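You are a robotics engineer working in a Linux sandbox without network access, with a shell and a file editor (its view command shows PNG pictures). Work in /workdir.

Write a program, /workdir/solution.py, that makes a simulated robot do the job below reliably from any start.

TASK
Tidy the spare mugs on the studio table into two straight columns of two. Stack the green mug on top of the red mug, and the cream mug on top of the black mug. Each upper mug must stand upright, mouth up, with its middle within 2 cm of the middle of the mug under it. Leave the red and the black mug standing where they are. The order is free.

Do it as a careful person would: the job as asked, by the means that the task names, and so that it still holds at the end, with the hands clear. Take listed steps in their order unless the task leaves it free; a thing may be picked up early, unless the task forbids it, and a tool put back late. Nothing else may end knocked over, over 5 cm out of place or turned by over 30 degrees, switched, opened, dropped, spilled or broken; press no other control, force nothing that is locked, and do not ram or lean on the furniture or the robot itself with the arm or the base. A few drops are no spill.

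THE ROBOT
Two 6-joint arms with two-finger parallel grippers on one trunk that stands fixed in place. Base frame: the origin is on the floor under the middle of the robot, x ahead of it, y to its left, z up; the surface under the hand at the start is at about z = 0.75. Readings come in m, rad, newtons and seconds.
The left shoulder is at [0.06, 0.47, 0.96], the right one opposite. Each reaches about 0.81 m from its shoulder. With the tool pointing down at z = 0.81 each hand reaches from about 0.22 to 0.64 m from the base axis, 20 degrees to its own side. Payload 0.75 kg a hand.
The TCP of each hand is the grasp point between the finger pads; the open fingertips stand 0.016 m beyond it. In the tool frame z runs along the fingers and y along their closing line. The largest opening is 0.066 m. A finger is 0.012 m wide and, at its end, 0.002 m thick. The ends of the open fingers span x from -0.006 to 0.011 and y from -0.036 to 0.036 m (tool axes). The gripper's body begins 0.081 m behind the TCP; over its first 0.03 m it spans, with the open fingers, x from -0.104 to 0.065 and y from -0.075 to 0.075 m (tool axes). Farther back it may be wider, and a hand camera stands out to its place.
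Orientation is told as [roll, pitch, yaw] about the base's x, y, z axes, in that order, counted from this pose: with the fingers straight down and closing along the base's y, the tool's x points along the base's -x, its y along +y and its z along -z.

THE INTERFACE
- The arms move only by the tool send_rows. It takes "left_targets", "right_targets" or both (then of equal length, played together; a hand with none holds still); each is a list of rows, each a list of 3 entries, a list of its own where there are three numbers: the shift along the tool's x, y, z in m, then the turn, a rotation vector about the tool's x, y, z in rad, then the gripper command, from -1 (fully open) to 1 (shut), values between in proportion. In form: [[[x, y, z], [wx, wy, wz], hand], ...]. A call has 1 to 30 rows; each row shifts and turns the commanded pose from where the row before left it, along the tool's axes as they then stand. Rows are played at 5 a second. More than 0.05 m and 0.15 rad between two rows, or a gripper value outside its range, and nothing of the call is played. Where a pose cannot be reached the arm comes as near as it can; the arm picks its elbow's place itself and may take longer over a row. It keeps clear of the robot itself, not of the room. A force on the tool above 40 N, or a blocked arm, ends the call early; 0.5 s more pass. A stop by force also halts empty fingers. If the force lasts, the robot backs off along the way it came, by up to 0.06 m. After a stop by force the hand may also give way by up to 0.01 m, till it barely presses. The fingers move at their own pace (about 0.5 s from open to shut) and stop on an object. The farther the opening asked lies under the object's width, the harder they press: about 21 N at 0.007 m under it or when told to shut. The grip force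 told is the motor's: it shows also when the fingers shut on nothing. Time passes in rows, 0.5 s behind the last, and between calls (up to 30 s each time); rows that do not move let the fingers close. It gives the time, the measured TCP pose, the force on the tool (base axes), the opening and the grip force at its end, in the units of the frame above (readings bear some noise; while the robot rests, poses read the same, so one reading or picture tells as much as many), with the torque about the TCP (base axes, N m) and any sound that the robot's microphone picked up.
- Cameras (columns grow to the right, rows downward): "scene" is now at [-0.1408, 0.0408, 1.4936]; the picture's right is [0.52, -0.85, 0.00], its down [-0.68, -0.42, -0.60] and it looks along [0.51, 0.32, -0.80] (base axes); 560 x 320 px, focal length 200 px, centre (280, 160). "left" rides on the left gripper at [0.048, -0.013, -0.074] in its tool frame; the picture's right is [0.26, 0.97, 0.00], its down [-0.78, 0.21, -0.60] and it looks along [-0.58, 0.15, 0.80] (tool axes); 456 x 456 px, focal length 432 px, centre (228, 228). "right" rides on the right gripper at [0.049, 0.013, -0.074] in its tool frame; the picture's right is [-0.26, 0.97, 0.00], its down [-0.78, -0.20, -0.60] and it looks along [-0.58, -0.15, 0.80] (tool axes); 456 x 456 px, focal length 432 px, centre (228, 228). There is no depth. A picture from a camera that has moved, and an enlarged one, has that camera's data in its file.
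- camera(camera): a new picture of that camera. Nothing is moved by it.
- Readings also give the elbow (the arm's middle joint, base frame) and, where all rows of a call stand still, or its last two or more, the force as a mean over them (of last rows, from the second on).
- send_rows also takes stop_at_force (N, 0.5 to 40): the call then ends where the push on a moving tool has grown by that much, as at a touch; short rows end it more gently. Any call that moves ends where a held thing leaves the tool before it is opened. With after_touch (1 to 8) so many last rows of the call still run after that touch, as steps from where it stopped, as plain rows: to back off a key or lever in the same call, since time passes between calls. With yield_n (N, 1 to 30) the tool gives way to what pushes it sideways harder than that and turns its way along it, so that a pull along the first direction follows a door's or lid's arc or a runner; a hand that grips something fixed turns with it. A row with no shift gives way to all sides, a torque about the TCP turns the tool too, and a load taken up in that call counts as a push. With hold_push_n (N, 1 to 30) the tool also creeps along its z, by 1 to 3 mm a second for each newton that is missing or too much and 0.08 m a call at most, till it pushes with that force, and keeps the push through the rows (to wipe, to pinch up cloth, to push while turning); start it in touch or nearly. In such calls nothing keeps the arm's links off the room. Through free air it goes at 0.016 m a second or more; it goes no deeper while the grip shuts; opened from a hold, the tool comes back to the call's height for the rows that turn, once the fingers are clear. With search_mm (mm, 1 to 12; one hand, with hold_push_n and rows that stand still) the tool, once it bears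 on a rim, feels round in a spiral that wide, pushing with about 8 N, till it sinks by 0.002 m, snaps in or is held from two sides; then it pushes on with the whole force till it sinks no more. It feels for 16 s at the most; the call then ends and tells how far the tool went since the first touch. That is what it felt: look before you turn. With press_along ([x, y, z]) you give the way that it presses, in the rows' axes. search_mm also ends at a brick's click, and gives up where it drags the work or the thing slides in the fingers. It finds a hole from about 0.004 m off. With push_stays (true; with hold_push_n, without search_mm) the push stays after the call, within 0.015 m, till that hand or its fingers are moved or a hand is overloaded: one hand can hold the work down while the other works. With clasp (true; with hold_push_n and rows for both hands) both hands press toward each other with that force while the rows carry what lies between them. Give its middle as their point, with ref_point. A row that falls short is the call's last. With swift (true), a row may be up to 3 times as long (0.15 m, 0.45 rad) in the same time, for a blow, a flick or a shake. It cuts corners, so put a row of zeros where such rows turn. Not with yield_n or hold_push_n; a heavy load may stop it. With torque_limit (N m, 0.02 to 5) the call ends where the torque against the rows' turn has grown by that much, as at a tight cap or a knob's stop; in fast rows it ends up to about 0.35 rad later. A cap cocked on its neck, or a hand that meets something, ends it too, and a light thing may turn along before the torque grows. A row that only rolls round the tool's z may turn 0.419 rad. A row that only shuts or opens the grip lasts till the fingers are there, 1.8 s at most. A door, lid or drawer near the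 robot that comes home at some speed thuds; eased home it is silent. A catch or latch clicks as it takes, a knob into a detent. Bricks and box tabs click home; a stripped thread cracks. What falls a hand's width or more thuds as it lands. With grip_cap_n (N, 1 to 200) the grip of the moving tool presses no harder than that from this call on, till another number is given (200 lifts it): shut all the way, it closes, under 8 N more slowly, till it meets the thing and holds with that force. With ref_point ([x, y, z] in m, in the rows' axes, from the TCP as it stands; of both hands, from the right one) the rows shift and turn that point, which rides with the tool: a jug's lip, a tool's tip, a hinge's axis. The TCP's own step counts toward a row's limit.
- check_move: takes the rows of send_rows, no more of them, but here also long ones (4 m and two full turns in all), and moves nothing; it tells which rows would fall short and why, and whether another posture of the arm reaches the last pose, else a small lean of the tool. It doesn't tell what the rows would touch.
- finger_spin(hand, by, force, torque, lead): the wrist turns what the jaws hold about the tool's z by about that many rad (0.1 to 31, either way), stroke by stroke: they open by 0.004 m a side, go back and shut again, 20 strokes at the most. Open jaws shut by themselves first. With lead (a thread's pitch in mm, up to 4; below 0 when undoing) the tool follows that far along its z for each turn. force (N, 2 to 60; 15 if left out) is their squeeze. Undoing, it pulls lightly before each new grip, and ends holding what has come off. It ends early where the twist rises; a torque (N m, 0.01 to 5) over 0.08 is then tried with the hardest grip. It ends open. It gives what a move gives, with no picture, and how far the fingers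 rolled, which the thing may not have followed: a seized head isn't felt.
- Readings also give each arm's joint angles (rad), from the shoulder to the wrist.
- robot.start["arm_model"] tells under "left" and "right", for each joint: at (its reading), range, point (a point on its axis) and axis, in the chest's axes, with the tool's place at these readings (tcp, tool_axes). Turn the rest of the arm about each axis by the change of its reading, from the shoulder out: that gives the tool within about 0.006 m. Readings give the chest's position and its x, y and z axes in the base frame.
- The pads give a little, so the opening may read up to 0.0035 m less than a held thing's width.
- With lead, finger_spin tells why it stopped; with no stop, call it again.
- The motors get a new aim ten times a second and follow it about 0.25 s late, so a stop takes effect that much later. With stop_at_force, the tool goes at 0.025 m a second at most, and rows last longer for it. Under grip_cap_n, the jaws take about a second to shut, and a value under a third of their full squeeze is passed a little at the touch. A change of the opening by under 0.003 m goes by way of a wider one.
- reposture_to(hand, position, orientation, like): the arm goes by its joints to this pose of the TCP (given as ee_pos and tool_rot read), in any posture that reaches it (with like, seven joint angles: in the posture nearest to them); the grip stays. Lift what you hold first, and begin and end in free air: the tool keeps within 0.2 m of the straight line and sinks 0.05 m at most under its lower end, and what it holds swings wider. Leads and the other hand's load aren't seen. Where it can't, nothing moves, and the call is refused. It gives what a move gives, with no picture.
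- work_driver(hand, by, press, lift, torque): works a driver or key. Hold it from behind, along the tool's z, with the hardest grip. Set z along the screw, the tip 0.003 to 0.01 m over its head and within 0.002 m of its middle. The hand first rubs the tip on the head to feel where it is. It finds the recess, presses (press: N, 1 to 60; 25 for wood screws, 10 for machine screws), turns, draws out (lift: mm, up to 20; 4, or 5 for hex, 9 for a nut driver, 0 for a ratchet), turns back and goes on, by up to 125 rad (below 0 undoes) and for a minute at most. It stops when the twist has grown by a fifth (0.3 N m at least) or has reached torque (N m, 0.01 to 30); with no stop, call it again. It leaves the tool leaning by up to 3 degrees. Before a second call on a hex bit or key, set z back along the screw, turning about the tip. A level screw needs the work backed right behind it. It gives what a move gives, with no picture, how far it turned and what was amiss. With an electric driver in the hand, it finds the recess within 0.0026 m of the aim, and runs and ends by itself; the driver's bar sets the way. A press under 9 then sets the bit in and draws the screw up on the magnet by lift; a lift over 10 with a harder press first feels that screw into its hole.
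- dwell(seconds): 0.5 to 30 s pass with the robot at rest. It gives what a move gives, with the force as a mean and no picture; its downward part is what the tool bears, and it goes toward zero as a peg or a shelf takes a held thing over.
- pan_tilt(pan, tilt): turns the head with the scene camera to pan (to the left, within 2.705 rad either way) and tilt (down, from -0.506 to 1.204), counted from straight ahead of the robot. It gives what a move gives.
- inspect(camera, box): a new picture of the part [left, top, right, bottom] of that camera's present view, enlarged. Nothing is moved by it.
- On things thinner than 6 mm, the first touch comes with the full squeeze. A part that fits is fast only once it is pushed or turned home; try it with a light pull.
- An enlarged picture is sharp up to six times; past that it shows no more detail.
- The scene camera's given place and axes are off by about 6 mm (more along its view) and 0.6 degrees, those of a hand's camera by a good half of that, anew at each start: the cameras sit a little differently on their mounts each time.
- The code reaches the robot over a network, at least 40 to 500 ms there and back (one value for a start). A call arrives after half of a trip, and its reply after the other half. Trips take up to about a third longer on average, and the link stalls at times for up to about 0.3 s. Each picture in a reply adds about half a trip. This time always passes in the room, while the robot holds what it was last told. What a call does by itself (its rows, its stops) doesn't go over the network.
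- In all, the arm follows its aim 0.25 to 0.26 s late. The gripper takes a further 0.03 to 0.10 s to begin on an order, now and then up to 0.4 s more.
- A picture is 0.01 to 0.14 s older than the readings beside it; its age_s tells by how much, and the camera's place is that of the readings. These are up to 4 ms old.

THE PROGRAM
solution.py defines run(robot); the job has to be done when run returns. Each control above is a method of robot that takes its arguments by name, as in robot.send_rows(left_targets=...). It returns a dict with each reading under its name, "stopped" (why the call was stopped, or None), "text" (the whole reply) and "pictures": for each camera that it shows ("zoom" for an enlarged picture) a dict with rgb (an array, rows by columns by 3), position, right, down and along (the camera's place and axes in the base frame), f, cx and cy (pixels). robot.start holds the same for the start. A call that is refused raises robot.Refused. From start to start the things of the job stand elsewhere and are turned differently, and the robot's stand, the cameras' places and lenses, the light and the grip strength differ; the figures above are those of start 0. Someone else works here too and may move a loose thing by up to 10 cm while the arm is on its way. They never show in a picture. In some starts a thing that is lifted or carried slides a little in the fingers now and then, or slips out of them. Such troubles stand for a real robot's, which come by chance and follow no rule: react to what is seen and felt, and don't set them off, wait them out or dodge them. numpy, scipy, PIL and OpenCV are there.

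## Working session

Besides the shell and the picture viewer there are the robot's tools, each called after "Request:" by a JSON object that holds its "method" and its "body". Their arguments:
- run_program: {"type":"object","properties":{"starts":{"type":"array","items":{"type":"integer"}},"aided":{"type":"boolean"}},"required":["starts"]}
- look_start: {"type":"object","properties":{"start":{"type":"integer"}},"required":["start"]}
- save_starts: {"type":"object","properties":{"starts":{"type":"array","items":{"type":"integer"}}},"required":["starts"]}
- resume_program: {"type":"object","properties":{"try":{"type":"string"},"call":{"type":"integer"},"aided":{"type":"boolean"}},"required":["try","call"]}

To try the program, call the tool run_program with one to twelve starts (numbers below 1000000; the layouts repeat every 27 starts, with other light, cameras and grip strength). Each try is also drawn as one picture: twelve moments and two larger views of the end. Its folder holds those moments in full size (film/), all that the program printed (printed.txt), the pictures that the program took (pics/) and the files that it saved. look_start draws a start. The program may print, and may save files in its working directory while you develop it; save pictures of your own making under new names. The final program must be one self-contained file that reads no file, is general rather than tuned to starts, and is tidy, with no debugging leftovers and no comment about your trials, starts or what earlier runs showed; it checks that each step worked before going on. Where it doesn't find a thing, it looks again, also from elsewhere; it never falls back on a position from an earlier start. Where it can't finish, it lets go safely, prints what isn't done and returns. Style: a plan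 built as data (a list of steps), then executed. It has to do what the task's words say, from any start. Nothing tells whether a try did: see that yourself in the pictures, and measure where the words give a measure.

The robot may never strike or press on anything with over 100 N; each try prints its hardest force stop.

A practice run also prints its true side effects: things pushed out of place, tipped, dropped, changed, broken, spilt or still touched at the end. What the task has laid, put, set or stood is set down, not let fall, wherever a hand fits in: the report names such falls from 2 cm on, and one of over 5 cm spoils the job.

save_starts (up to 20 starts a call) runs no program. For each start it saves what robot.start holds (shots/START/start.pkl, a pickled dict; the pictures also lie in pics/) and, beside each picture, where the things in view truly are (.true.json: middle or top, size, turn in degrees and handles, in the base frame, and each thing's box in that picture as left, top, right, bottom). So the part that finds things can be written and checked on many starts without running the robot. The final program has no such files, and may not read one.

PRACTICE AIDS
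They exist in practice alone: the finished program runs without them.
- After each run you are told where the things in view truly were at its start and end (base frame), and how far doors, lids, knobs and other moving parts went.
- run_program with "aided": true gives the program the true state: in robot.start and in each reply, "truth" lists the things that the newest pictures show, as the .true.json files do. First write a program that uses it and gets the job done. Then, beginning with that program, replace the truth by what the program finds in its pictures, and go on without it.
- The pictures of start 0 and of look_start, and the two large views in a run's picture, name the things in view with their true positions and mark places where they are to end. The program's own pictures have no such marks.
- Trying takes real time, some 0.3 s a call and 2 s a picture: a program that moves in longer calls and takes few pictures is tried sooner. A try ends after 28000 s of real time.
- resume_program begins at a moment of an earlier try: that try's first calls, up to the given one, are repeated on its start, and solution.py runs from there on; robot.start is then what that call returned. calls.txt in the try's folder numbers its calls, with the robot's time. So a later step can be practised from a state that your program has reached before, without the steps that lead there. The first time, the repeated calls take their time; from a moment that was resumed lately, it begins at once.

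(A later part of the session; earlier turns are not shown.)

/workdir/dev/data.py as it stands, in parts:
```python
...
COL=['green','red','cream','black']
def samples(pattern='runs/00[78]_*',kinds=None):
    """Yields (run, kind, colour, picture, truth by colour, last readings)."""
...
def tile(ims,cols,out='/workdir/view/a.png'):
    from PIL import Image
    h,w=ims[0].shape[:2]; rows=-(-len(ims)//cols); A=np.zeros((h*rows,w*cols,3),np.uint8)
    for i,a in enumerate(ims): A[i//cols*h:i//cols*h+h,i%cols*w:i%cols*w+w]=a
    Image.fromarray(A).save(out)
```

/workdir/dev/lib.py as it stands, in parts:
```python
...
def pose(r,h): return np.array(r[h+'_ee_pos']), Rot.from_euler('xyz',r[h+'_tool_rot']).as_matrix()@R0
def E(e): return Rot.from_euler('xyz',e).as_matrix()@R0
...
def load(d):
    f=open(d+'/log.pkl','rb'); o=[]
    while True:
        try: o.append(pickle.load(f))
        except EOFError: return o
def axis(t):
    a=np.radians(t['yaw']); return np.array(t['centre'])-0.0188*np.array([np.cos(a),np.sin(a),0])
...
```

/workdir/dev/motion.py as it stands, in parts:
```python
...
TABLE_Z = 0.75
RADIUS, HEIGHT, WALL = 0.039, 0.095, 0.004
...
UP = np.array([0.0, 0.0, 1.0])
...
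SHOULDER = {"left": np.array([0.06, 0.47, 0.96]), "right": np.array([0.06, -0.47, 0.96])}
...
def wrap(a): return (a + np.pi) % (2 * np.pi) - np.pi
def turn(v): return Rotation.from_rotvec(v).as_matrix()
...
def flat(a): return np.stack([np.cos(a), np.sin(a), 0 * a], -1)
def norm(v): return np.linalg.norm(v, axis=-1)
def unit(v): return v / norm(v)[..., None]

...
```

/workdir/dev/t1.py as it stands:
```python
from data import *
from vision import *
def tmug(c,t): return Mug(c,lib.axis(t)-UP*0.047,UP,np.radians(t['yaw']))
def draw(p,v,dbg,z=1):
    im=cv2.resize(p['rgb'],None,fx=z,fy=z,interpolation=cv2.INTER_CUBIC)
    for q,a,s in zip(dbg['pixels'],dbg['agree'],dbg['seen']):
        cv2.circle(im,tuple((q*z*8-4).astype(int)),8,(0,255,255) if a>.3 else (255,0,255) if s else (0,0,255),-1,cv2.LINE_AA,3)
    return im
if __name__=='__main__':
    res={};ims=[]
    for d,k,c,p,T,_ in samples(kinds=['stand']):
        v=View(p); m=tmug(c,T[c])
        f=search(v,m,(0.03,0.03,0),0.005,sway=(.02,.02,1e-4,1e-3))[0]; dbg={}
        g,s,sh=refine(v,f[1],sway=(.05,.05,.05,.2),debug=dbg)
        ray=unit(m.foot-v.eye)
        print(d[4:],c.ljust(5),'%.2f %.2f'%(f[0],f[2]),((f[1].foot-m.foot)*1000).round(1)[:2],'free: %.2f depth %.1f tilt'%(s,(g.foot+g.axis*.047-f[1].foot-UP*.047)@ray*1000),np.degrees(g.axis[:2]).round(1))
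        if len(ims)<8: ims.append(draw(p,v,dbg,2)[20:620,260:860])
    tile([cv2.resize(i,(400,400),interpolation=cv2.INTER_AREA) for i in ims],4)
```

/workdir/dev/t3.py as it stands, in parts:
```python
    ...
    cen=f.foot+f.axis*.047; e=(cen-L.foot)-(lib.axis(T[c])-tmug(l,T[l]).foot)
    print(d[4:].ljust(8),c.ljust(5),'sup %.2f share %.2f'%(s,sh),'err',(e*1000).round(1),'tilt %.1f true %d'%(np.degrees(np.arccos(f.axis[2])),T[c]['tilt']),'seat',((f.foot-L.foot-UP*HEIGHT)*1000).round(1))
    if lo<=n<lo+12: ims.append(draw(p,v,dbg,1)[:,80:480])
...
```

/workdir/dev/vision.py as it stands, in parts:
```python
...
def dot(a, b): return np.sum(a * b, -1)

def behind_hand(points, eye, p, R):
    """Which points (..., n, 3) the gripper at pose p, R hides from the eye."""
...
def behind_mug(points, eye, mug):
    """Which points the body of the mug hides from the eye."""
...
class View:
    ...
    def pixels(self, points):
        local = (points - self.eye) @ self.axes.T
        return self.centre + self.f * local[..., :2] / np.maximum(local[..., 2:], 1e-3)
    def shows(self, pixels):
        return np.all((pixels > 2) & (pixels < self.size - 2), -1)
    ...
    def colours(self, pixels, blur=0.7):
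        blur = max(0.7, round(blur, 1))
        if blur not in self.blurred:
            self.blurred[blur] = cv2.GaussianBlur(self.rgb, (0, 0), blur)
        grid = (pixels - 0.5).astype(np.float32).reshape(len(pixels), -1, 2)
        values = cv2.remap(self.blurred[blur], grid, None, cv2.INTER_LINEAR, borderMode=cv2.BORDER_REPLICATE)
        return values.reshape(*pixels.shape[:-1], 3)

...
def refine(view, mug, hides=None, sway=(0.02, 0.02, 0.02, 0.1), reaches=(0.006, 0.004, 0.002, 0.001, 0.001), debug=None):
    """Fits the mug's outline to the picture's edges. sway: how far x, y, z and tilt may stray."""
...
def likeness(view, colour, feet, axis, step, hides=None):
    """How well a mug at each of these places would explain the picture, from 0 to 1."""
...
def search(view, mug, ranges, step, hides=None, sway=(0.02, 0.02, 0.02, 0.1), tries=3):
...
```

View /workdir/view/a.png

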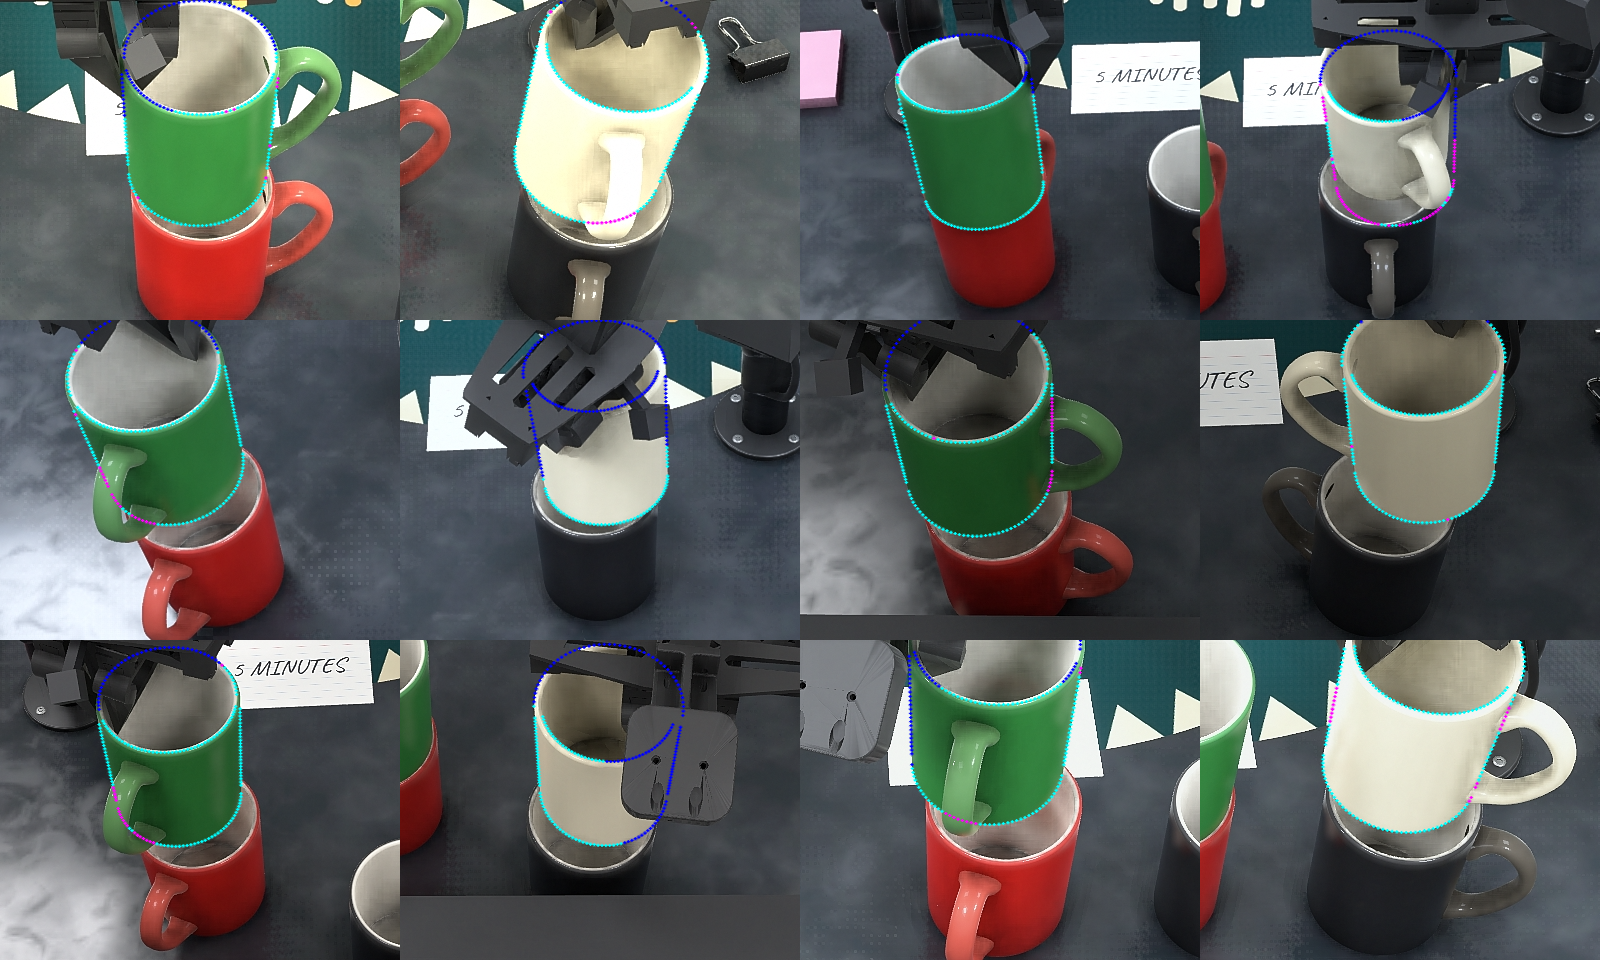

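```bash
cd /workdir/dev; cat > t4.py <<'EOF'
from data import *
from vision import *
from t1 import tmug, draw
ims=[]; kind=sys.argv[1]; lo=int(sys.argv[2]); n=0
def levelling(axis):
    c=np.cross(axis,UP); return turn(c/np.sinc(np.arcsin(norm(c))/np.pi))
for d,k,c,p,T,last in samples(kinds=[kind]):
    v=View(p); m=tmug(c,T[c])
    h=min(SHOULDER,key=lambda h:norm(lib.pose(last,h)[0]-v.eye)); hp,hR=lib.pose(last,h)
    g=replace(m,foot=m.foot+np.random.uniform(-.008,.008,3)); dbg={}
    f=search(v,g,(0.03,0.03,0.0),0.005,None,sway=(.02,.02,.02,.15))[0][1]
    f,s,sh=refine(v,f,None,sway=(.02,.02,.02,.15),reaches=(.003,.002,.0015),debug=dbg)
    top=f.foot+f.axis*HEIGHT; top2=hp+levelling(f.axis)@(top-hp); tt=m.foot+UP*HEIGHT
    print(d[4:].ljust(8),c.ljust(5),'sup %.2f share %.2f'%(s,sh),'raw',((top-tt)*1000).round(0),'lev',((top2-tt)*1000).round(0),'tilt',np.degrees(f.axis[:2]).round(1))
    if lo<=n<lo+12: ims.append(cv2.resize(draw(p,v,dbg,1),(380,380),interpolation=cv2.INTER_AREA))
    n+=1
tile(ims,4)
EOF
python3 t4.py view 0; cp ../view/a.png ../view/b.png; python3 t4.py pre 0
```

```text
start21  green sup 0.90 share 0.76 raw [ 5.  4. -1.] lev [ 2. -1. -2.] tilt [-1.6 -1.9]
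start21  cream sup 0.94 share 0.73 raw [-4. -3. -1.] lev [ 0. -3.  1.] tilt [ 2.3 -0.1]
start24  green sup 0.96 share 0.79 raw [ 2.  3. -2.] lev [ 2.  1. -2.] tilt [-0.4 -0.7]
start24  cream sup 0.80 share 0.63 raw [-1.  6.  5.] lev [-4.  1.  2.] tilt [-1.3 -2.4]
start7   green sup 0.96 share 0.73 raw [ -1. -16.  -2.] lev [-3. -7. -0.] tilt [-1.1  3.7]
start7   green sup 0.90 share 0.69 raw [ -8. -13.  -1.] lev [-8. -5. -1.] tilt [-0.   3.3]
start7   cream sup 0.31 share 0.31 raw [-5. 14. -5.] lev [-3. 37. -1.] tilt [0.7 9.5]
start7   cream sup 0.88 share 0.58 raw [-12.   4.  -2.] lev [-11.  -1.  -0.] tilt [ 0.4 -2.2]
start1   green sup 0.90 share 0.76 raw [-0. -6.  3.] lev [-1. -3.  3.] tilt [-0.2  1.5]
start1   green sup 0.85 share 0.70 raw [-0. -6.  2.] lev [-2. -3.  2.] tilt [-0.5  1.5]
start1   green sup 0.87 share 0.74 raw [-0. -6.  3.] lev [-1. -3.  2.] tilt [-0.4  1.4]
start1   cream sup 0.94 share 0.89 raw [-4.  1. -7.] lev [-2. -4. -6.] tilt [ 0.6 -1.9]
start13  green sup 0.88 share 0.80 raw [ 0. -4. -0.] lev [-2. -2.  0.] tilt [-1.1  0.8]
start13  green sup 0.89 share 0.83 raw [-0. -5. -0.] lev [-2. -3.  1.] tilt [-1.   0.9]
start13  cream sup 0.89 share 0.89 raw [5. 2. 2.] lev [2. 0. 2.] tilt [-1.5 -0.7]
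start14  green sup 0.99 share 0.99 raw [12. -8. -5.] lev [ 7. -8. -5.] tilt [-2.2  0.2]
start14  cream sup 0.93 share 0.66 raw [-17.   4.  12.] lev [-9. -1. 13.] tilt [ 4.1 -2.2]
start18  green sup 0.96 share 0.96 raw [-9. -4.  6.] lev [-3.  3.  5.] tilt [2.5 2.8]
start18  green sup 0.96 share 0.96 raw [-8. -6.  6.] lev [-4.  1.  4.] tilt [2.1 2.9]
start18  cream sup 0.94 share 0.94 raw [  6. -13.   2.] lev [ 4. -9.  0.] tilt [-1.2  1.9]
start19  green sup 0.89 share 0.68 raw [-12.   7.   1.] lev [-5.  3.  3.] tilt [ 3.4 -1.9]
start19  cream sup 0.98 share 0.87 raw [ 1. -1. -2.] lev [ 3. -2. -2.] tilt [ 0.6 -0.1]
start20  green sup 0.88 share 0.66 raw [-10.   1.  -7.] lev [-4.  5. -4.] tilt [2.6 1.8]
start20  cream sup 0.95 share 0.84 raw [-1. -1. -4.] lev [ 2.  1. -3.] tilt [1.4 0.6]
start20  cream sup 0.95 share 0.80 raw [ 1. -4. -3.] lev [ 4. -4. -2.] tilt [ 1.3 -0.1]
start22  green sup 0.82 share 0.82 raw [ 4. -4. -2.] lev [ 1. -8. -3.] tilt [-1.6 -2. ]
start22  cream sup 0.92 share 0.63 raw [ 9. -2.  2.] lev [ 7.  1. -0.] tilt [-1.1  2.1]
start22  cream sup 0.94 share 0.35 raw [ 8. -3.  1.] lev [ 7. -0. -0.] tilt [-0.8  2. ]
start22  cream sup 0.95 share 0.34 raw [ 9. -3.  1.] lev [ 7.  0. -0.] tilt [-0.7  2. ]
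start22  cream sup 0.27 share 0.13 raw [ 4. -9.  6.] lev [ 4. -3.  4.] tilt [0.2 3.7]
start23  green sup 0.93 share 0.83 raw [10.  2. -3.] lev [ 6. -1. -4.] tilt [-1.7 -1.2]
start23  cream sup 0.95 share 0.95 raw [  5. -18.  11.] lev [ 3. -9.  8.] tilt [-0.9  4.6]
start4   green sup 0.94 share 0.45 raw [-4. 20. -3.] lev [ 1.  6. -1.] tilt [ 2.1 -5.6]
start4   cream sup 0.90 share 0.90 raw [ 2. 12.  2.] lev [ 4.  4. -1.] tilt [ 1.  -3.6]
start5   green sup 0.90 share 0.90 raw [ 3. -4.  5.] lev [ 2. -0.  4.] tilt [-0.4  1.8]
start5   green sup 0.92 share 0.92 raw [ 4. -2.  5.] lev [2. 1. 4.] tilt [-1.   1.7]
start5   cream sup 0.95 share 0.69 raw [-15.   0.   2.] lev [-8. -4.  5.] tilt [ 3.4 -1.7]
start6   green sup 0.85 share 0.69 raw [ -5. -18.   9.] lev [-8. -6.  7.] tilt [-1.2  5.6]
start6   cream sup 1.00 share 0.83 raw [8. 7. 0.] lev [1. 6. 1.] tilt [-2.9 -0.6]
start8   green sup 0.90 share 0.90 raw [13.  7. -6.] lev [ 8. -2. -8.] tilt [-2.1 -3.8]
start8   green sup 0.93 share 0.93 raw [14.  4. -5.] lev [ 8. -4. -7.] tilt [-2.6 -3.4]
start8   cream sup 0.95 share 0.76 raw [ 4. -3.  4.] lev [ 6. -5.  4.] tilt [ 1.2 -0.9]
start21  green sup 0.79 share 0.22 raw [ 1.  3. -6.] lev [-1.  1. -4.] tilt [-2.1 -2.3]
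start21  cream sup 0.85 share 0.52 raw [-1. -4.  1.] lev [-0. -4.  2.] tilt [2.  0.1]
start24  green sup 0.89 share 0.44 raw [ 1.  0. -1.] lev [ 1. -1. -1.] tilt [-0.1 -1.5]
start24  cream sup 0.38 share 0.12 raw [ 7. 16. -8.] lev [ 11.  16. -10.] tilt [ 5.8 -0.9]
start7   green sup 0.35 share 0.09 raw [-4. -9.  0.] lev [ -4. -10.   2.] tilt [-0.1 -1.5]
start7   green sup 0.34 share 0.08 raw [-6. -5.  1.] lev [-7. -1. -2.] tilt [-1.2  4.9]
start7   cream sup 0.73 share 0.73 raw [-5.  4. -0.] lev [-4.  3. -1.] tilt [ 0.4 -2.1]
start7   cream sup 0.92 share 0.23 raw [-9.  4.  0.] lev [-9.  2.  2.] tilt [-0.3 -2.6]
start1   green sup 0.56 share 0.14 raw [  1. -13.   2.] lev [ -1. -13.   3.] tilt [-3.2  0.7]
start1   green sup 0.83 share 0.22 raw [ 1. -4.  2.] lev [ 0. -4.  2.] tilt [-1.4  0.6]
start1   cream sup 0.46 share 0.38 raw [ -2. -11. -19.] lev [  1.  -0. -18.] tilt [ 3.6 12. ]
start13  green sup 0.38 share 0.31 raw [-3. -4. -1.] lev [-3. -7.  3.] tilt [ 0.6 -4.8]
start13  green sup 0.84 share 0.31 raw [-3. -4. -4.] lev [-2. -5. -4.] tilt [ 1.3 -2.3]
start13  cream sup 0.89 share 0.54 raw [ 1. -1.  1.] lev [-0. -2.  1.] tilt [-1.1 -1.3]
start14  green sup 0.92 share 0.92 raw [  7. -11.  -5.] lev [  5. -11.  -7.] tilt [-2.7  0.1]
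start14  cream sup 0.88 share 0.49 raw [-10.   2.  13.] lev [-9.  1. 13.] tilt [ 3.1 -1.8]
start18  green sup 0.06 share 0.02 raw [-28. -17.   6.] lev [-28. -17.   6.] tilt [0.1 0.7]
start18  green sup 0.90 share 0.47 raw [-6.  3.  3.] lev [-5.  4.  5.] tilt [2.  1.9]
start18  cream sup 0.87 share 0.56 raw [ 2. -5.  2.] lev [ 1. -4.  0.] tilt [-0.7  1.7]
start19  green sup 0.07 share 0.02 raw [-30.  18.  12.] lev [-31.  18.  13.] tilt [-0.7  0.2]
start19  cream sup 0.89 share 0.42 raw [ 1. -6. -3.] lev [ 2. -6. -2.] tilt [ 0.8 -0.1]
start20  green sup 0.81 share 0.20 raw [-0.  2. -3.] lev [ 1.  3. -4.] tilt [1.2 1.5]
start20  cream sup 0.27 share 0.07 raw [-29.  28.   6.] lev [-29.  28.   7.] tilt [-0.3 -0.2]
start20  cream sup 0.86 share 0.49 raw [ 3. -4. -3.] lev [ 4. -4. -3.] tilt [ 0.6 -0.2]
start22  green sup 0.54 share 0.14 raw [ 0. -9.  0.] lev [ -1. -10.  -2.] tilt [-3.1 -0.3]
start22  cream sup 0.45 share 0.19 raw [  7. -16.   1.] lev [  8. -11.   5.] tilt [ 2.7 18.2]
start22  cream sup 0.32 share 0.08 raw [ 11. -23.   9.] lev [ 12. -22.  13.] tilt [2.8 5. ]
start22  cream sup 0.29 share 0.07 raw [  6. -13.  14.] lev [  6. -11.  16.] tilt [-0.4 10.9]
start22  cream sup 0.26 share 0.07 raw [ 14. -42.   4.] lev [ 15. -41.   8.] tilt [3.1 1. ]
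start23  green sup 0.89 share 0.26 raw [ 5.  0. -7.] lev [ 4. -2. -8.] tilt [-0.6 -3.1]
start23  cream sup 0.93 share 0.46 raw [ 3. -8.  9.] lev [ 3. -6.  8.] tilt [-0.3  4.2]
start4   green sup 0.89 share 0.38 raw [ 2.  8. -1.] lev [ 3.  4. -1.] tilt [ 1.3 -5.6]
start4   cream sup 0.86 share 0.64 raw [ 0.  2. -2.] lev [ 1. -1. -2.] tilt [ 1.3 -3.5]
start5   green sup 0.30 share 0.08 raw [ 25. -62.  10.] lev [ 22. -68.  -0.] tilt [-4.2 -8.5]
start5   green sup 0.90 share 0.57 raw [ 1. -0.  3.] lev [1. 1. 3.] tilt [-0.9  1.5]
start5   cream sup 0.85 share 0.38 raw [-10.  -1.   3.] lev [-9. -2.  4.] tilt [ 2.5 -1.8]
start6   green sup 0.87 share 0.30 raw [ 4. -9.  3.] lev [-0. -7.  2.] tilt [-7.3  3.1]
start6   cream sup 0.49 share 0.27 raw [-0. -2. -5.] lev [4. 1. 0.] tilt [7.8 6. ]
start8   green sup 0.31 share 0.08 raw [  5. -22.   9.] lev [ -0. -23.  26.] tilt [-12.4  -3.1]
start8   green sup 0.86 share 0.35 raw [  7.   1. -11.] lev [ 5. -2. -9.] tilt [-2.5 -3.5]
start8   cream sup 0.89 share 0.32 raw [ 3. -8.  4.] lev [ 4. -8.  5.] tilt [ 1.6 -0.5]
```

View /workdir/view/b.png

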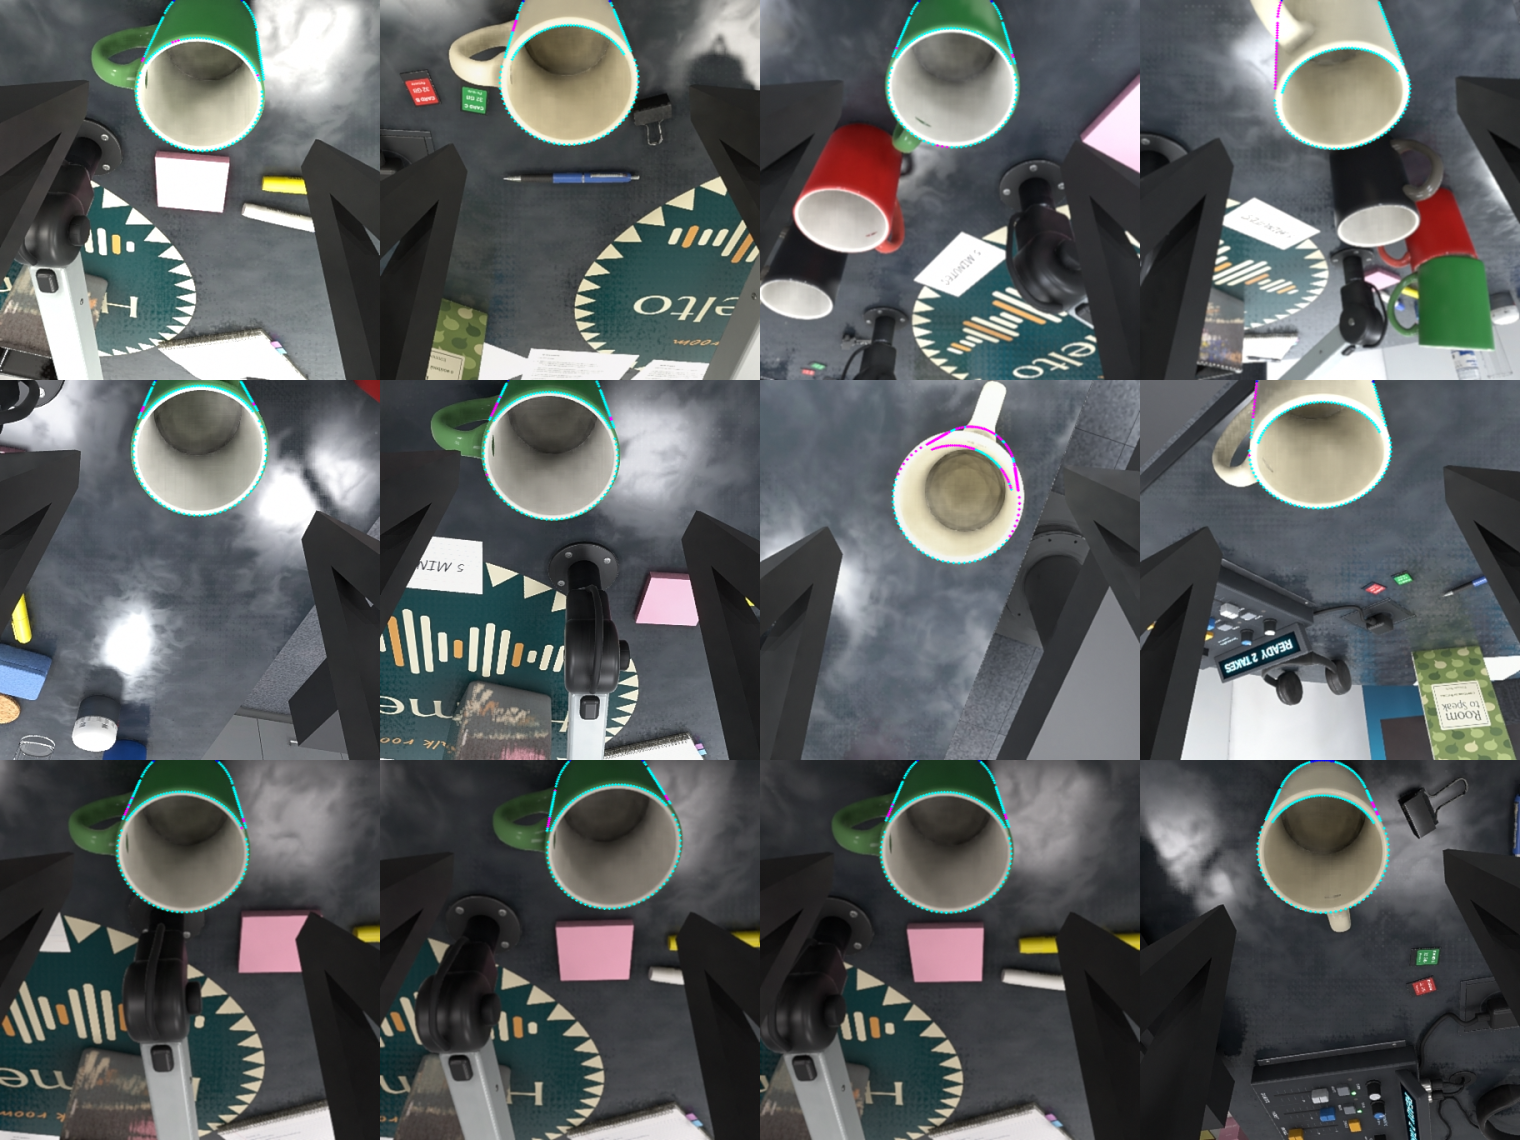

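View /workdir/view/a.png

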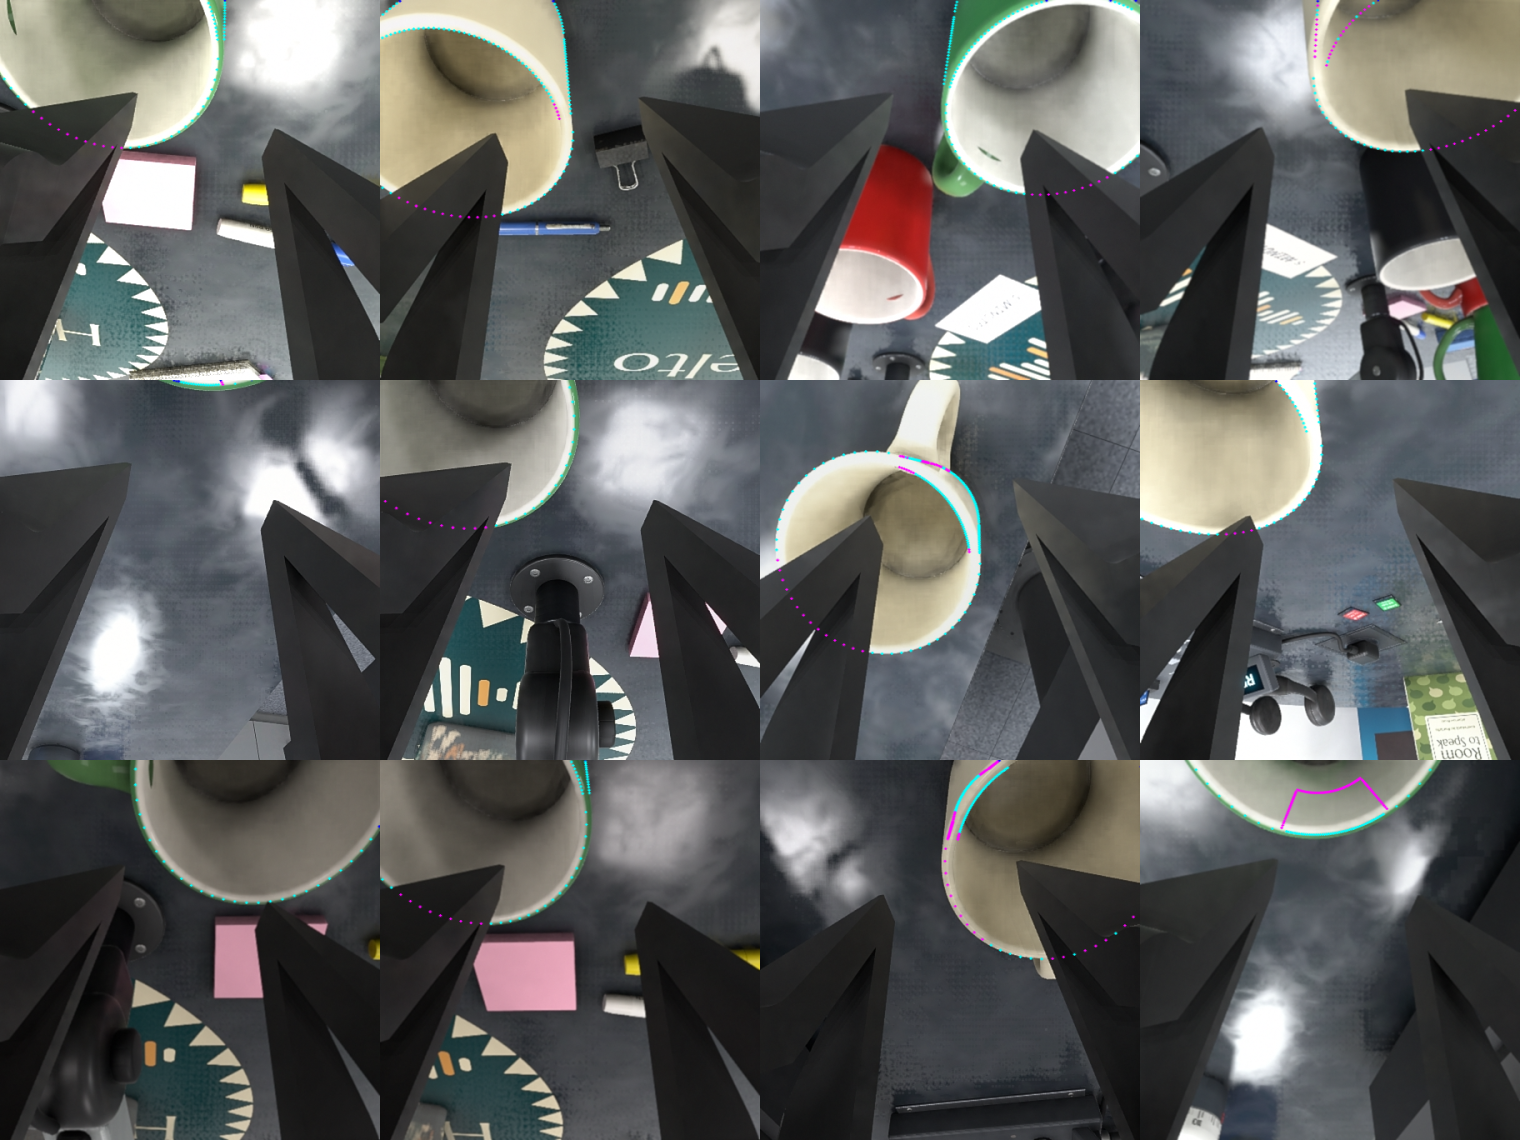

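```bash
cd /workdir/dev; cat > t5.py <<'EOF'
from data import *
from vision import *
import pickle
S=pickle.load(open('stand.pkl','rb')); ims=[]; S2=[]
for d,c,p,m,g in S:
    v=View(p); g,_,_=refine(v,g,sway=(.05,.05,.05,.2),reaches=(.003,.002,.0015)); S2.append((d,c,p,m,g))
    e=v.eye-g.foot; rel=np.degrees(wrap(m.yaw-np.arctan2(e[1],e[0])))
    if abs(abs(rel)-90)<12 and len(ims)<4 and c in('red','cream'):
        r,z=np.meshgrid(np.arange(0.03,0.09,0.0002),np.arange(0.1,0,-0.0002))
        im=v.colours(v.pixels(g.foot+r[...,None]*flat(np.array(m.yaw))+z[...,None]*g.axis)).astype(np.uint8)
        im[::50]=128; im[:,::50]=128; ims.append(im); print(d,c,rel)
pickle.dump(S2,open('stand.pkl','wb'))
tile(ims,4)
EOF
python3 t5.py
```

```text
007_start21 red 98.29093714925759
008_start8 red 92.40439389227545
```

View /workdir/view/a.png

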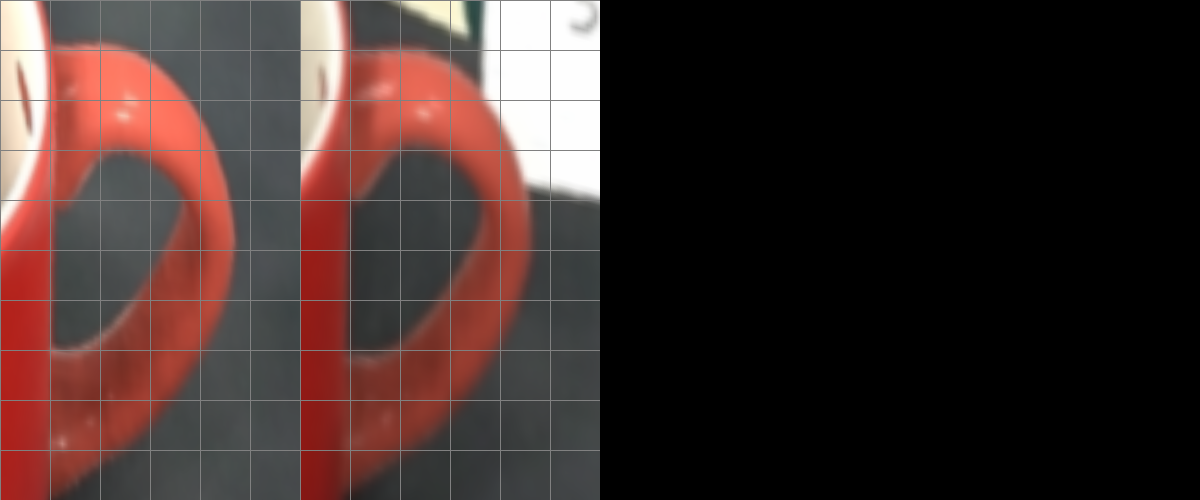

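```bash
cd /workdir/dev; cat >> vision.py <<'EOF'

HANDLE_PATH = np.array([(0.044, 0.079), (0.050, 0.081), (0.060, 0.078), (0.068, 0.067), (0.072, 0.055),
                        (0.069, 0.042), (0.060, 0.028), (0.050, 0.019), (0.044, 0.016)])
HANDLE_HALF_SECTION = (0.0062, 0.004)
def tipping(axis):
    """The shortest turn that takes the vertical to this axis."""
    return Rotation.align_vectors([axis], [UP])[0].as_matrix()

def find_handle(view, mug, hides=None):
    yaws = np.radians(np.arange(0, 360, 2.5))
    spokes = (flat(yaws) @ tipping(mug.axis).T)[:, None]
    radius, height = (np.interp(np.linspace(0, 8, 33), range(9), column)[:, None] for column in HANDLE_PATH.T)
    core = mug.foot + radius * spokes + height * mug.axis
    out = unit(np.cross(np.gradient(core, axis=1), view.eye - core))
    wide = dot(out, np.cross(mug.axis, spokes))
    half = np.hypot(wide * HANDLE_HALF_SECTION[0], np.sqrt(1 - wide ** 2) * HANDLE_HALF_SECTION[1])[..., None]
    seen = view.shows(view.pixels(core)) & ~behind_mug(core, view.eye, mug)
    if hides:
        seen &= ~hides(core)
    shades = view.colours(view.pixels(core), 1)
    white = np.median(view.colours(view.pixels(mug.foot + mug.axis * HEIGHT + 0.015 * spokes))[..., 1])
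    steps = []
    for side in (-1, 1):
        inner, outer = (view.colours(view.pixels(core + side * out * (half + gap)), 1) for gap in (-0.0013, 0.0013))
        steps.append(np.clip(dot(inner - outer, HANDLE_TINT[mug.colour]) / ((inner + outer).mean(-1) / 2 + 20) / HANDLE_STEP[mug.colour], -0.3, 1))
    evidence = (steps[0] + steps[1]) / 2 * np.where(is_handle(mug.colour, shades, white), 1, 0.3)
    scores = np.sum((evidence - 0.2) * seen, 1)
    best = np.argmax(scores)
    return yaws[best], scores[best], scores[abs(wrap(yaws - yaws[best])) > 0.5].max()
HANDLE_TINT = {"green": (-0.3, 1.0, -0.4), "red": (1.0, -0.2, -0.4), "cream": (0.55, 0.55, -0.35), "black": (1.0, 0.2, -0.8)}
HANDLE_STEP = {"green": .15, "red": .15, "cream": .1, "black": .1}
def is_handle(colour, shades, white):
    r, g, b = np.moveaxis(shades + 4, -1, 0)
    if colour == "green": return (g > 1.15 * r) & (g > 1.1 * b)
    if colour == "red": return (r > 1.3 * g) & (r > 1.3 * b)
    if colour == "cream": return (g > 0.55 * white) & (r < 1.3 * g) & (g < 1.3 * r)
    return (g < 0.9 * white) & (r < 1.4 * g) & (g < 1.2 * r)
EOF
cat > t6.py <<'EOF'
from data import *
from vision import *
import pickle
S=pickle.load(open('stand.pkl','rb'))
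for i,(d,c,p,m,g) in enumerate(S):
    v=View(p); y,s,s2=find_handle(v,g); e=v.eye-g.foot; rel=np.degrees(wrap(m.yaw-np.arctan2(e[1],e[0])))
    print(c[:3],'%5.0f e%5.0f %5.1f %5.1f'%(rel,np.degrees(wrap(y-m.yaw)),s,s2),end=' | ' if i%4<3 else '\n')
EOF
python3 t6.py
```

```text
gre    61 e    2  23.5  -1.5 | red    98 e    0  24.6  -0.2 | cre   124 e    0  16.4  -0.5 | bla    10 e    2  13.8  -1.2
gre    61 e    2  24.9  -0.2 | red   138 e   -2  10.2   1.3 | cre   104 e    2  23.2  -0.7 | bla     1 e   -0  19.6  -0.4
gre    63 e    2  24.7  -1.2 | red   -40 e    1  17.6   0.7 | cre   115 e    0  19.9  -1.2 | bla   161 e    2   1.6  -1.5
gre    69 e    0  23.4  -1.3 | red    60 e   -0  24.2   1.2 | cre   119 e    0  19.6  -1.4 | bla  -103 e   -0  13.1  -0.3
gre    49 e    2  18.6  -0.6 | red   -36 e   -0  19.3   1.0 | cre   127 e    0  15.3  -1.2 | bla   174 e    1  12.4   1.4
gre    62 e    2  18.8  -1.9 | red   -13 e   -1  17.2  -0.2 | cre   123 e    0  15.0  -1.9 | bla    90 e    3  23.5   1.7
gre    72 e    2  24.8  -1.4 | red    12 e    1  11.1  -2.1 | cre   134 e    0  13.1  -1.2 | bla    84 e    3  23.3   0.4
gre    50 e    0  22.3  -1.2 | red    59 e    1  26.0   0.6 | cre   108 e    0  23.9  -1.1 | bla   139 e   -2   7.0   1.2
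gre    54 e    2  13.5  -2.0 | red   -36 e   -2  22.1   0.3 | cre   123 e    0  18.4  -1.8 | bla   -63 e   -4  22.2  -1.0
gre    64 e    2  24.2   0.0 | red   -39 e    0  22.4   4.8 | cre   113 e    0  21.1   0.1 | bla   -90 e   -3  24.8  -0.3
gre    63 e    2  21.8  -2.1 | red   -33 e   -1  17.1  -0.4 | cre   135 e    0  10.8  -1.2 | bla  -144 e    0   3.5   1.2
gre    63 e    0  24.7  -1.2 | red  -156 e    0   9.3  -1.8 | cre   123 e    0  17.2  -0.7 | bla    -8 e   -0  13.4  -1.6
gre    59 e    2  20.3  -2.0 | red   154 e    1   9.0  -2.4 | cre   104 e    0  19.5   1.2 | bla   -82 e   -2  24.2  -0.8
gre    48 e    2  17.4  -0.8 | red    59 e    1  25.9  -0.5 | cre   118 e    0  20.4  -0.1 | bla  -112 e    0  11.5   0.1
gre    65 e    2  25.4  -0.4 | red    92 e    1  26.2   0.1 | cre   116 e    0  20.7  -1.1 | bla     9 e    1  17.1  -1.1
```

```bash
cd /workdir/dev; cat > t7.py <<'EOF'
from data import *
from vision import *
from t1 import tmug
import time
def candidates(view,colour,step=0.008,n=3):
    grid=np.meshgrid(np.arange(0.14,0.72,step),np.arange(-0.62,0.62,step),[TABLE_Z])
    feet=np.stack([g.ravel() for g in grid],1)
    sc=likeness(view,colour,feet,UP,step); out=[]
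    for _ in range(n):
        i=np.argmax(sc); out.append((feet[i],sc[i])); sc[norm(feet-feet[i])<0.05]=0
    return out
for d,k,c,p,T,last in samples(kinds=[sys.argv[1]]):
    v=View(p); t=time.time()
    for c in COL:
        o=candidates(v,c); m=tmug(c,T[c])
        print(c[:3],' '.join('%.2f%s'%(s,'*' if norm(f-m.foot)<0.03 else ' ') for f,s in o),end=' | ')
    print('%.1f'%(time.time()-t))
EOF
python3 t7.py survey; python3 t7.py scene
```

```text
gre 0.71* 0.07  0.05  | red 0.81* 0.09  0.03  | cre 0.81* 0.54  0.53  | bla 0.80* 0.47  0.42  | 1.7
gre 0.82* 0.09  0.06  | red 0.94* 0.09  0.06  | cre 0.86* 0.56  0.49  | bla 0.86* 0.50  0.47  | 1.7
gre 0.80* 0.11  0.07  | red 0.75* 0.07  0.04  | cre 0.86* 0.52  0.52  | bla 0.82* 0.53  0.50  | 1.6
gre 0.74* 0.07  0.06  | red 0.74* 0.11  0.04  | cre 0.88* 0.52  0.49  | bla 0.83* 0.56  0.45  | 1.6
gre 0.73* 0.07  0.06  | red 0.81* 0.09  0.03  | cre 0.87* 0.53  0.52  | bla 0.62* 0.52  0.47  | 1.6
gre 0.57* 0.07  0.06  | red 0.75* 0.08  0.05  | cre 0.72* 0.58  0.54  | bla 0.86* 0.58  0.49  | 1.5
gre 0.75* 0.08  0.06  | red 0.84* 0.05  0.04  | cre 0.80* 0.55  0.51  | bla 0.84* 0.50  0.49  | 1.8
gre 0.70* 0.10  0.07  | red 0.85* 0.09  0.03  | cre 0.88* 0.56  0.54  | bla 0.78* 0.54  0.47  | 1.7
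gre 0.59* 0.07  0.05  | red 0.71* 0.07  0.06  | cre 0.88* 0.55  0.52  | bla 0.74* 0.54  0.52  | 1.5
gre 0.69* 0.12  0.10  | red 0.82* 0.16  0.06  | cre 0.84* 0.55  0.47  | bla 0.91* 0.43  0.42  | 1.6
gre 0.70* 0.06  0.04  | red 0.79* 0.07  0.07  | cre 0.88* 0.65  0.49  | bla 0.88* 0.61  0.57  | 1.8
gre 0.69* 0.17  0.08  | red 0.89* 0.05  0.05  | cre 0.82* 0.56  0.48  | bla 0.78* 0.51  0.44  | 1.8
gre 0.61* 0.09  0.06  | red 0.84* 0.06  0.03  | cre 0.64* 0.56  0.54  | bla 0.83* 0.48  0.43  | 1.8
gre 0.68* 0.09  0.08  | red 0.78* 0.18  0.06  | cre 0.88* 0.54  0.51  | bla 0.82* 0.53  0.47  | 1.7
gre 0.73* 0.12  0.07  | red 0.84* 0.15  0.15  | cre 0.84* 0.56  0.50  | bla 0.82* 0.52  0.46  | 1.7
gre 0.66* 0.07  0.05  | red 0.80* 0.09  0.04  | cre 0.82* 0.53  0.52  | bla 0.78* 0.45  0.42  | 1.7
gre 0.72* 0.08  0.06  | red 0.92* 0.14  0.06  | cre 0.85* 0.57  0.48  | bla 0.83* 0.52  0.46  | 1.7
gre 0.73* 0.12  0.08  | red 0.70* 0.07  0.05  | cre 0.85* 0.52  0.51  | bla 0.79* 0.54  0.51  | 1.7
gre 0.71* 0.08  0.06  | red 0.72* 0.14  0.04  | cre 0.85* 0.53  0.50  | bla 0.85* 0.53  0.46  | 1.7
gre 0.67* 0.06  0.06  | red 0.79* 0.08  0.03  | cre 0.88* 0.50  0.50  | bla 0.59* 0.50  0.48  | 1.7
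gre 0.55* 0.07  0.06  | red 0.75* 0.04  0.04  | cre 0.72* 0.55  0.52  | bla 0.82* 0.57  0.50  | 1.8
gre 0.66* 0.10  0.08  | red 0.80* 0.05  0.05  | cre 0.81* 0.54  0.52  | bla 0.80* 0.52  0.49  | 1.7
gre 0.62* 0.09  0.09  | red 0.77* 0.10  0.04  | cre 0.89* 0.55  0.54  | bla 0.75* 0.52  0.48  | 1.7
gre 0.54* 0.07  0.05  | red 0.73* 0.09  0.06  | cre 0.87* 0.55  0.53  | bla 0.71* 0.53  0.51  | 1.7
gre 0.64* 0.09  0.06  | red 0.78* 0.16  0.07  | cre 0.84* 0.56  0.48  | bla 0.88* 0.44  0.41  | 1.6
gre 0.63* 0.06  0.05  | red 0.73* 0.07  0.03  | cre 0.88* 0.62  0.57  | bla 0.87* 0.58  0.56  | 1.6
gre 0.61* 0.17  0.08  | red 0.87* 0.05  0.05  | cre 0.80* 0.57  0.50  | bla 0.72* 0.46  0.42  | 1.7
gre 0.54* 0.07  0.06  | red 0.77* 0.05  0.03  | cre 0.62* 0.53  0.50  | bla 0.75* 0.48  0.43  | 1.7
gre 0.66* 0.09  0.08  | red 0.76* 0.18  0.08  | cre 0.88* 0.54  0.52  | bla 0.79* 0.53  0.51  | 1.7
gre 0.63* 0.09  0.08  | red 0.81* 0.17  0.15  | cre 0.80* 0.56  0.54  | bla 0.78* 0.52  0.48  | 1.7
```

```bash
cd /workdir/dev; cat plantest.py | head -20; cat > t8.py <<'EOF'
from data import *
from vision import *
from t1 import tmug
stand={}; E={}
for d,k,c,p,T,last in samples(kinds=['stand','hover','touch','stacked']):
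    v=View(p); m=tmug(c,T[c])
    if k=='stand':
        f=search(v,m,(0.03,0.03,0),0.005,sway=(.02,.02,.02,.05))[0][1]
        stand[d,c]=(f,m); continue
    l={'green':'red','cream':'black'}[c]; L,Lt=stand[d,l]
    off=L.foot-Lt.foot
    hp,hR=lib.pose(last,min(SHOULDER,key=lambda h:norm(lib.pose(last,h)[0]-m.foot))); hp=hp+off
    hides=lambda P:behind_hand(P,v.eye,hp,hR)
    g=replace(m,foot=m.foot+off)
    f=search(v,g,(0.008,0.008,0.0),0.004,hides,sway=(.02,.02,.02,.15))[0][1]
    f,s,sh=refine(v,f,hides,sway=(.02,.02,.02,.15),reaches=(.003,.002,.0015))
    if s<0.7 or sh<0.45: continue
    Rl=tipping(unit(sum(stand[d,x][0].axis for x in COL))).T
    lev=lambda P:v.eye+Rl@(P-v.eye)
    dz=np.mean([lev(stand[d,x][0].foot)[2] for x in COL])-0.75
    cor=lambda P:lev(P)-UP*dz
    eye=cor(v.eye)
    sc=lambda x:(0.75-eye[2])/(cor(stand[d,x][0].foot)[2]-eye[2])
    cen=f.foot+f.axis*.047; tr=lib.axis(T[c])-tmug(l,T[l]).foot
    ray=unit(cen-v.eye)
    es=[cen-L.foot-tr, cor(cen)-cor(L.foot)-tr, cor(cen)-(eye+sc(l)*(cor(L.foot)-eye))-tr, sc(c)*(cor(cen)-eye)-sc(l)*(cor(L.foot)-eye)-tr]
    E.setdefault((c,k),[]).append([[e@ray*1000,norm(e-(e@ray)*ray)*1000] for e in es])
for k in sorted(E): a=np.array(E[k]); print(k,len(a),'along mean',a[:,:,0].mean(0).round(1),'sd',a[:,:,0].std(0).round(1),'across',a[:,:,1].mean(0).round(1))
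EOF
python3 t8.py
```

```text
import sys; sys.path.insert(0,'/workdir/dev')
from motion import *
import lib, json, time
def layout(i):
    th=json.load(open(f'/workdir/shots/{i}/pics/000_scene.true.json'))['things']
    ms=[t for t in th if t['name']=='mug'][:4]
    return {c:Mug(c,lib.axis(t)*[1,1,0]+UP*.75,UP,np.radians(t['yaw'])) for c,t in zip(['green','red','cream','black'],ms)}
if __name__=='__main__':
  eye=np.array([-.13,0.05,1.5])
  for i in range(27):
    m=layout(i); out=[]
    for (u,l),(u2,l2) in [(('green','red'),('cream','black')),(('cream','black'),('green','red'))]:
        for others in ([m[u2],m[l2]],[m[l2],replace(m[l2],foot=m[l2].foot+UP*0.092)]):
            t=time.time();g=rank_grasps(m[u],m[l],others,eye)[0]
            p,R=g.at(m[l].foot+UP*0.12,m[l].yaw+g.twist)
            out.append('%s %4.1f sp%4d ln%3d tw%3d r%.3f'%(g.hand[0],g.cost,np.degrees(np.arctan2(g.point[1],g.point[0])),np.degrees(np.arccos(-g.axes[2,2]))+.5,np.degrees(g.twist),norm(p-.2*R[:,2]-SHOULDER[g.hand])))
    print(i,' | '.join(out))
  print(time.time()-t)
('cream', 'hover') 10 along mean [-3.3 -3.6 -2.5 -1.4] sd [2.1 2.1 1.9 1.7] across [1.3 0.7 0.6 0.6]
('cream', 'stacked') 13 along mean [-3.5 -3.5 -2.4 -1.2] sd [1.8 1.6 1.2 1.2] across [1.4 0.8 0.9 0.9]
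('cream', 'touch') 10 along mean [-4.  -4.3 -3.2 -2.1] sd [3.1 3.  3.  3.1] across [1.3 0.7 0.7 0.7]
('green', 'hover') 14 along mean [1.1 1.1 1.  0.9] sd [2.3 2.4 3.  3.6] across [1.7 1.  1.  1. ]
('green', 'stacked') 15 along mean [-0.7 -0.7 -0.7 -0.9] sd [1.9 2.1 1.7 1.9] across [1.4 1.  0.9 0.9]
('green', 'touch') 13 along mean [ 0.2  0.1 -0.2 -0.4] sd [3.  3.1 3.4 3.9] across [1.7 1.4 1.4 1.4]
```

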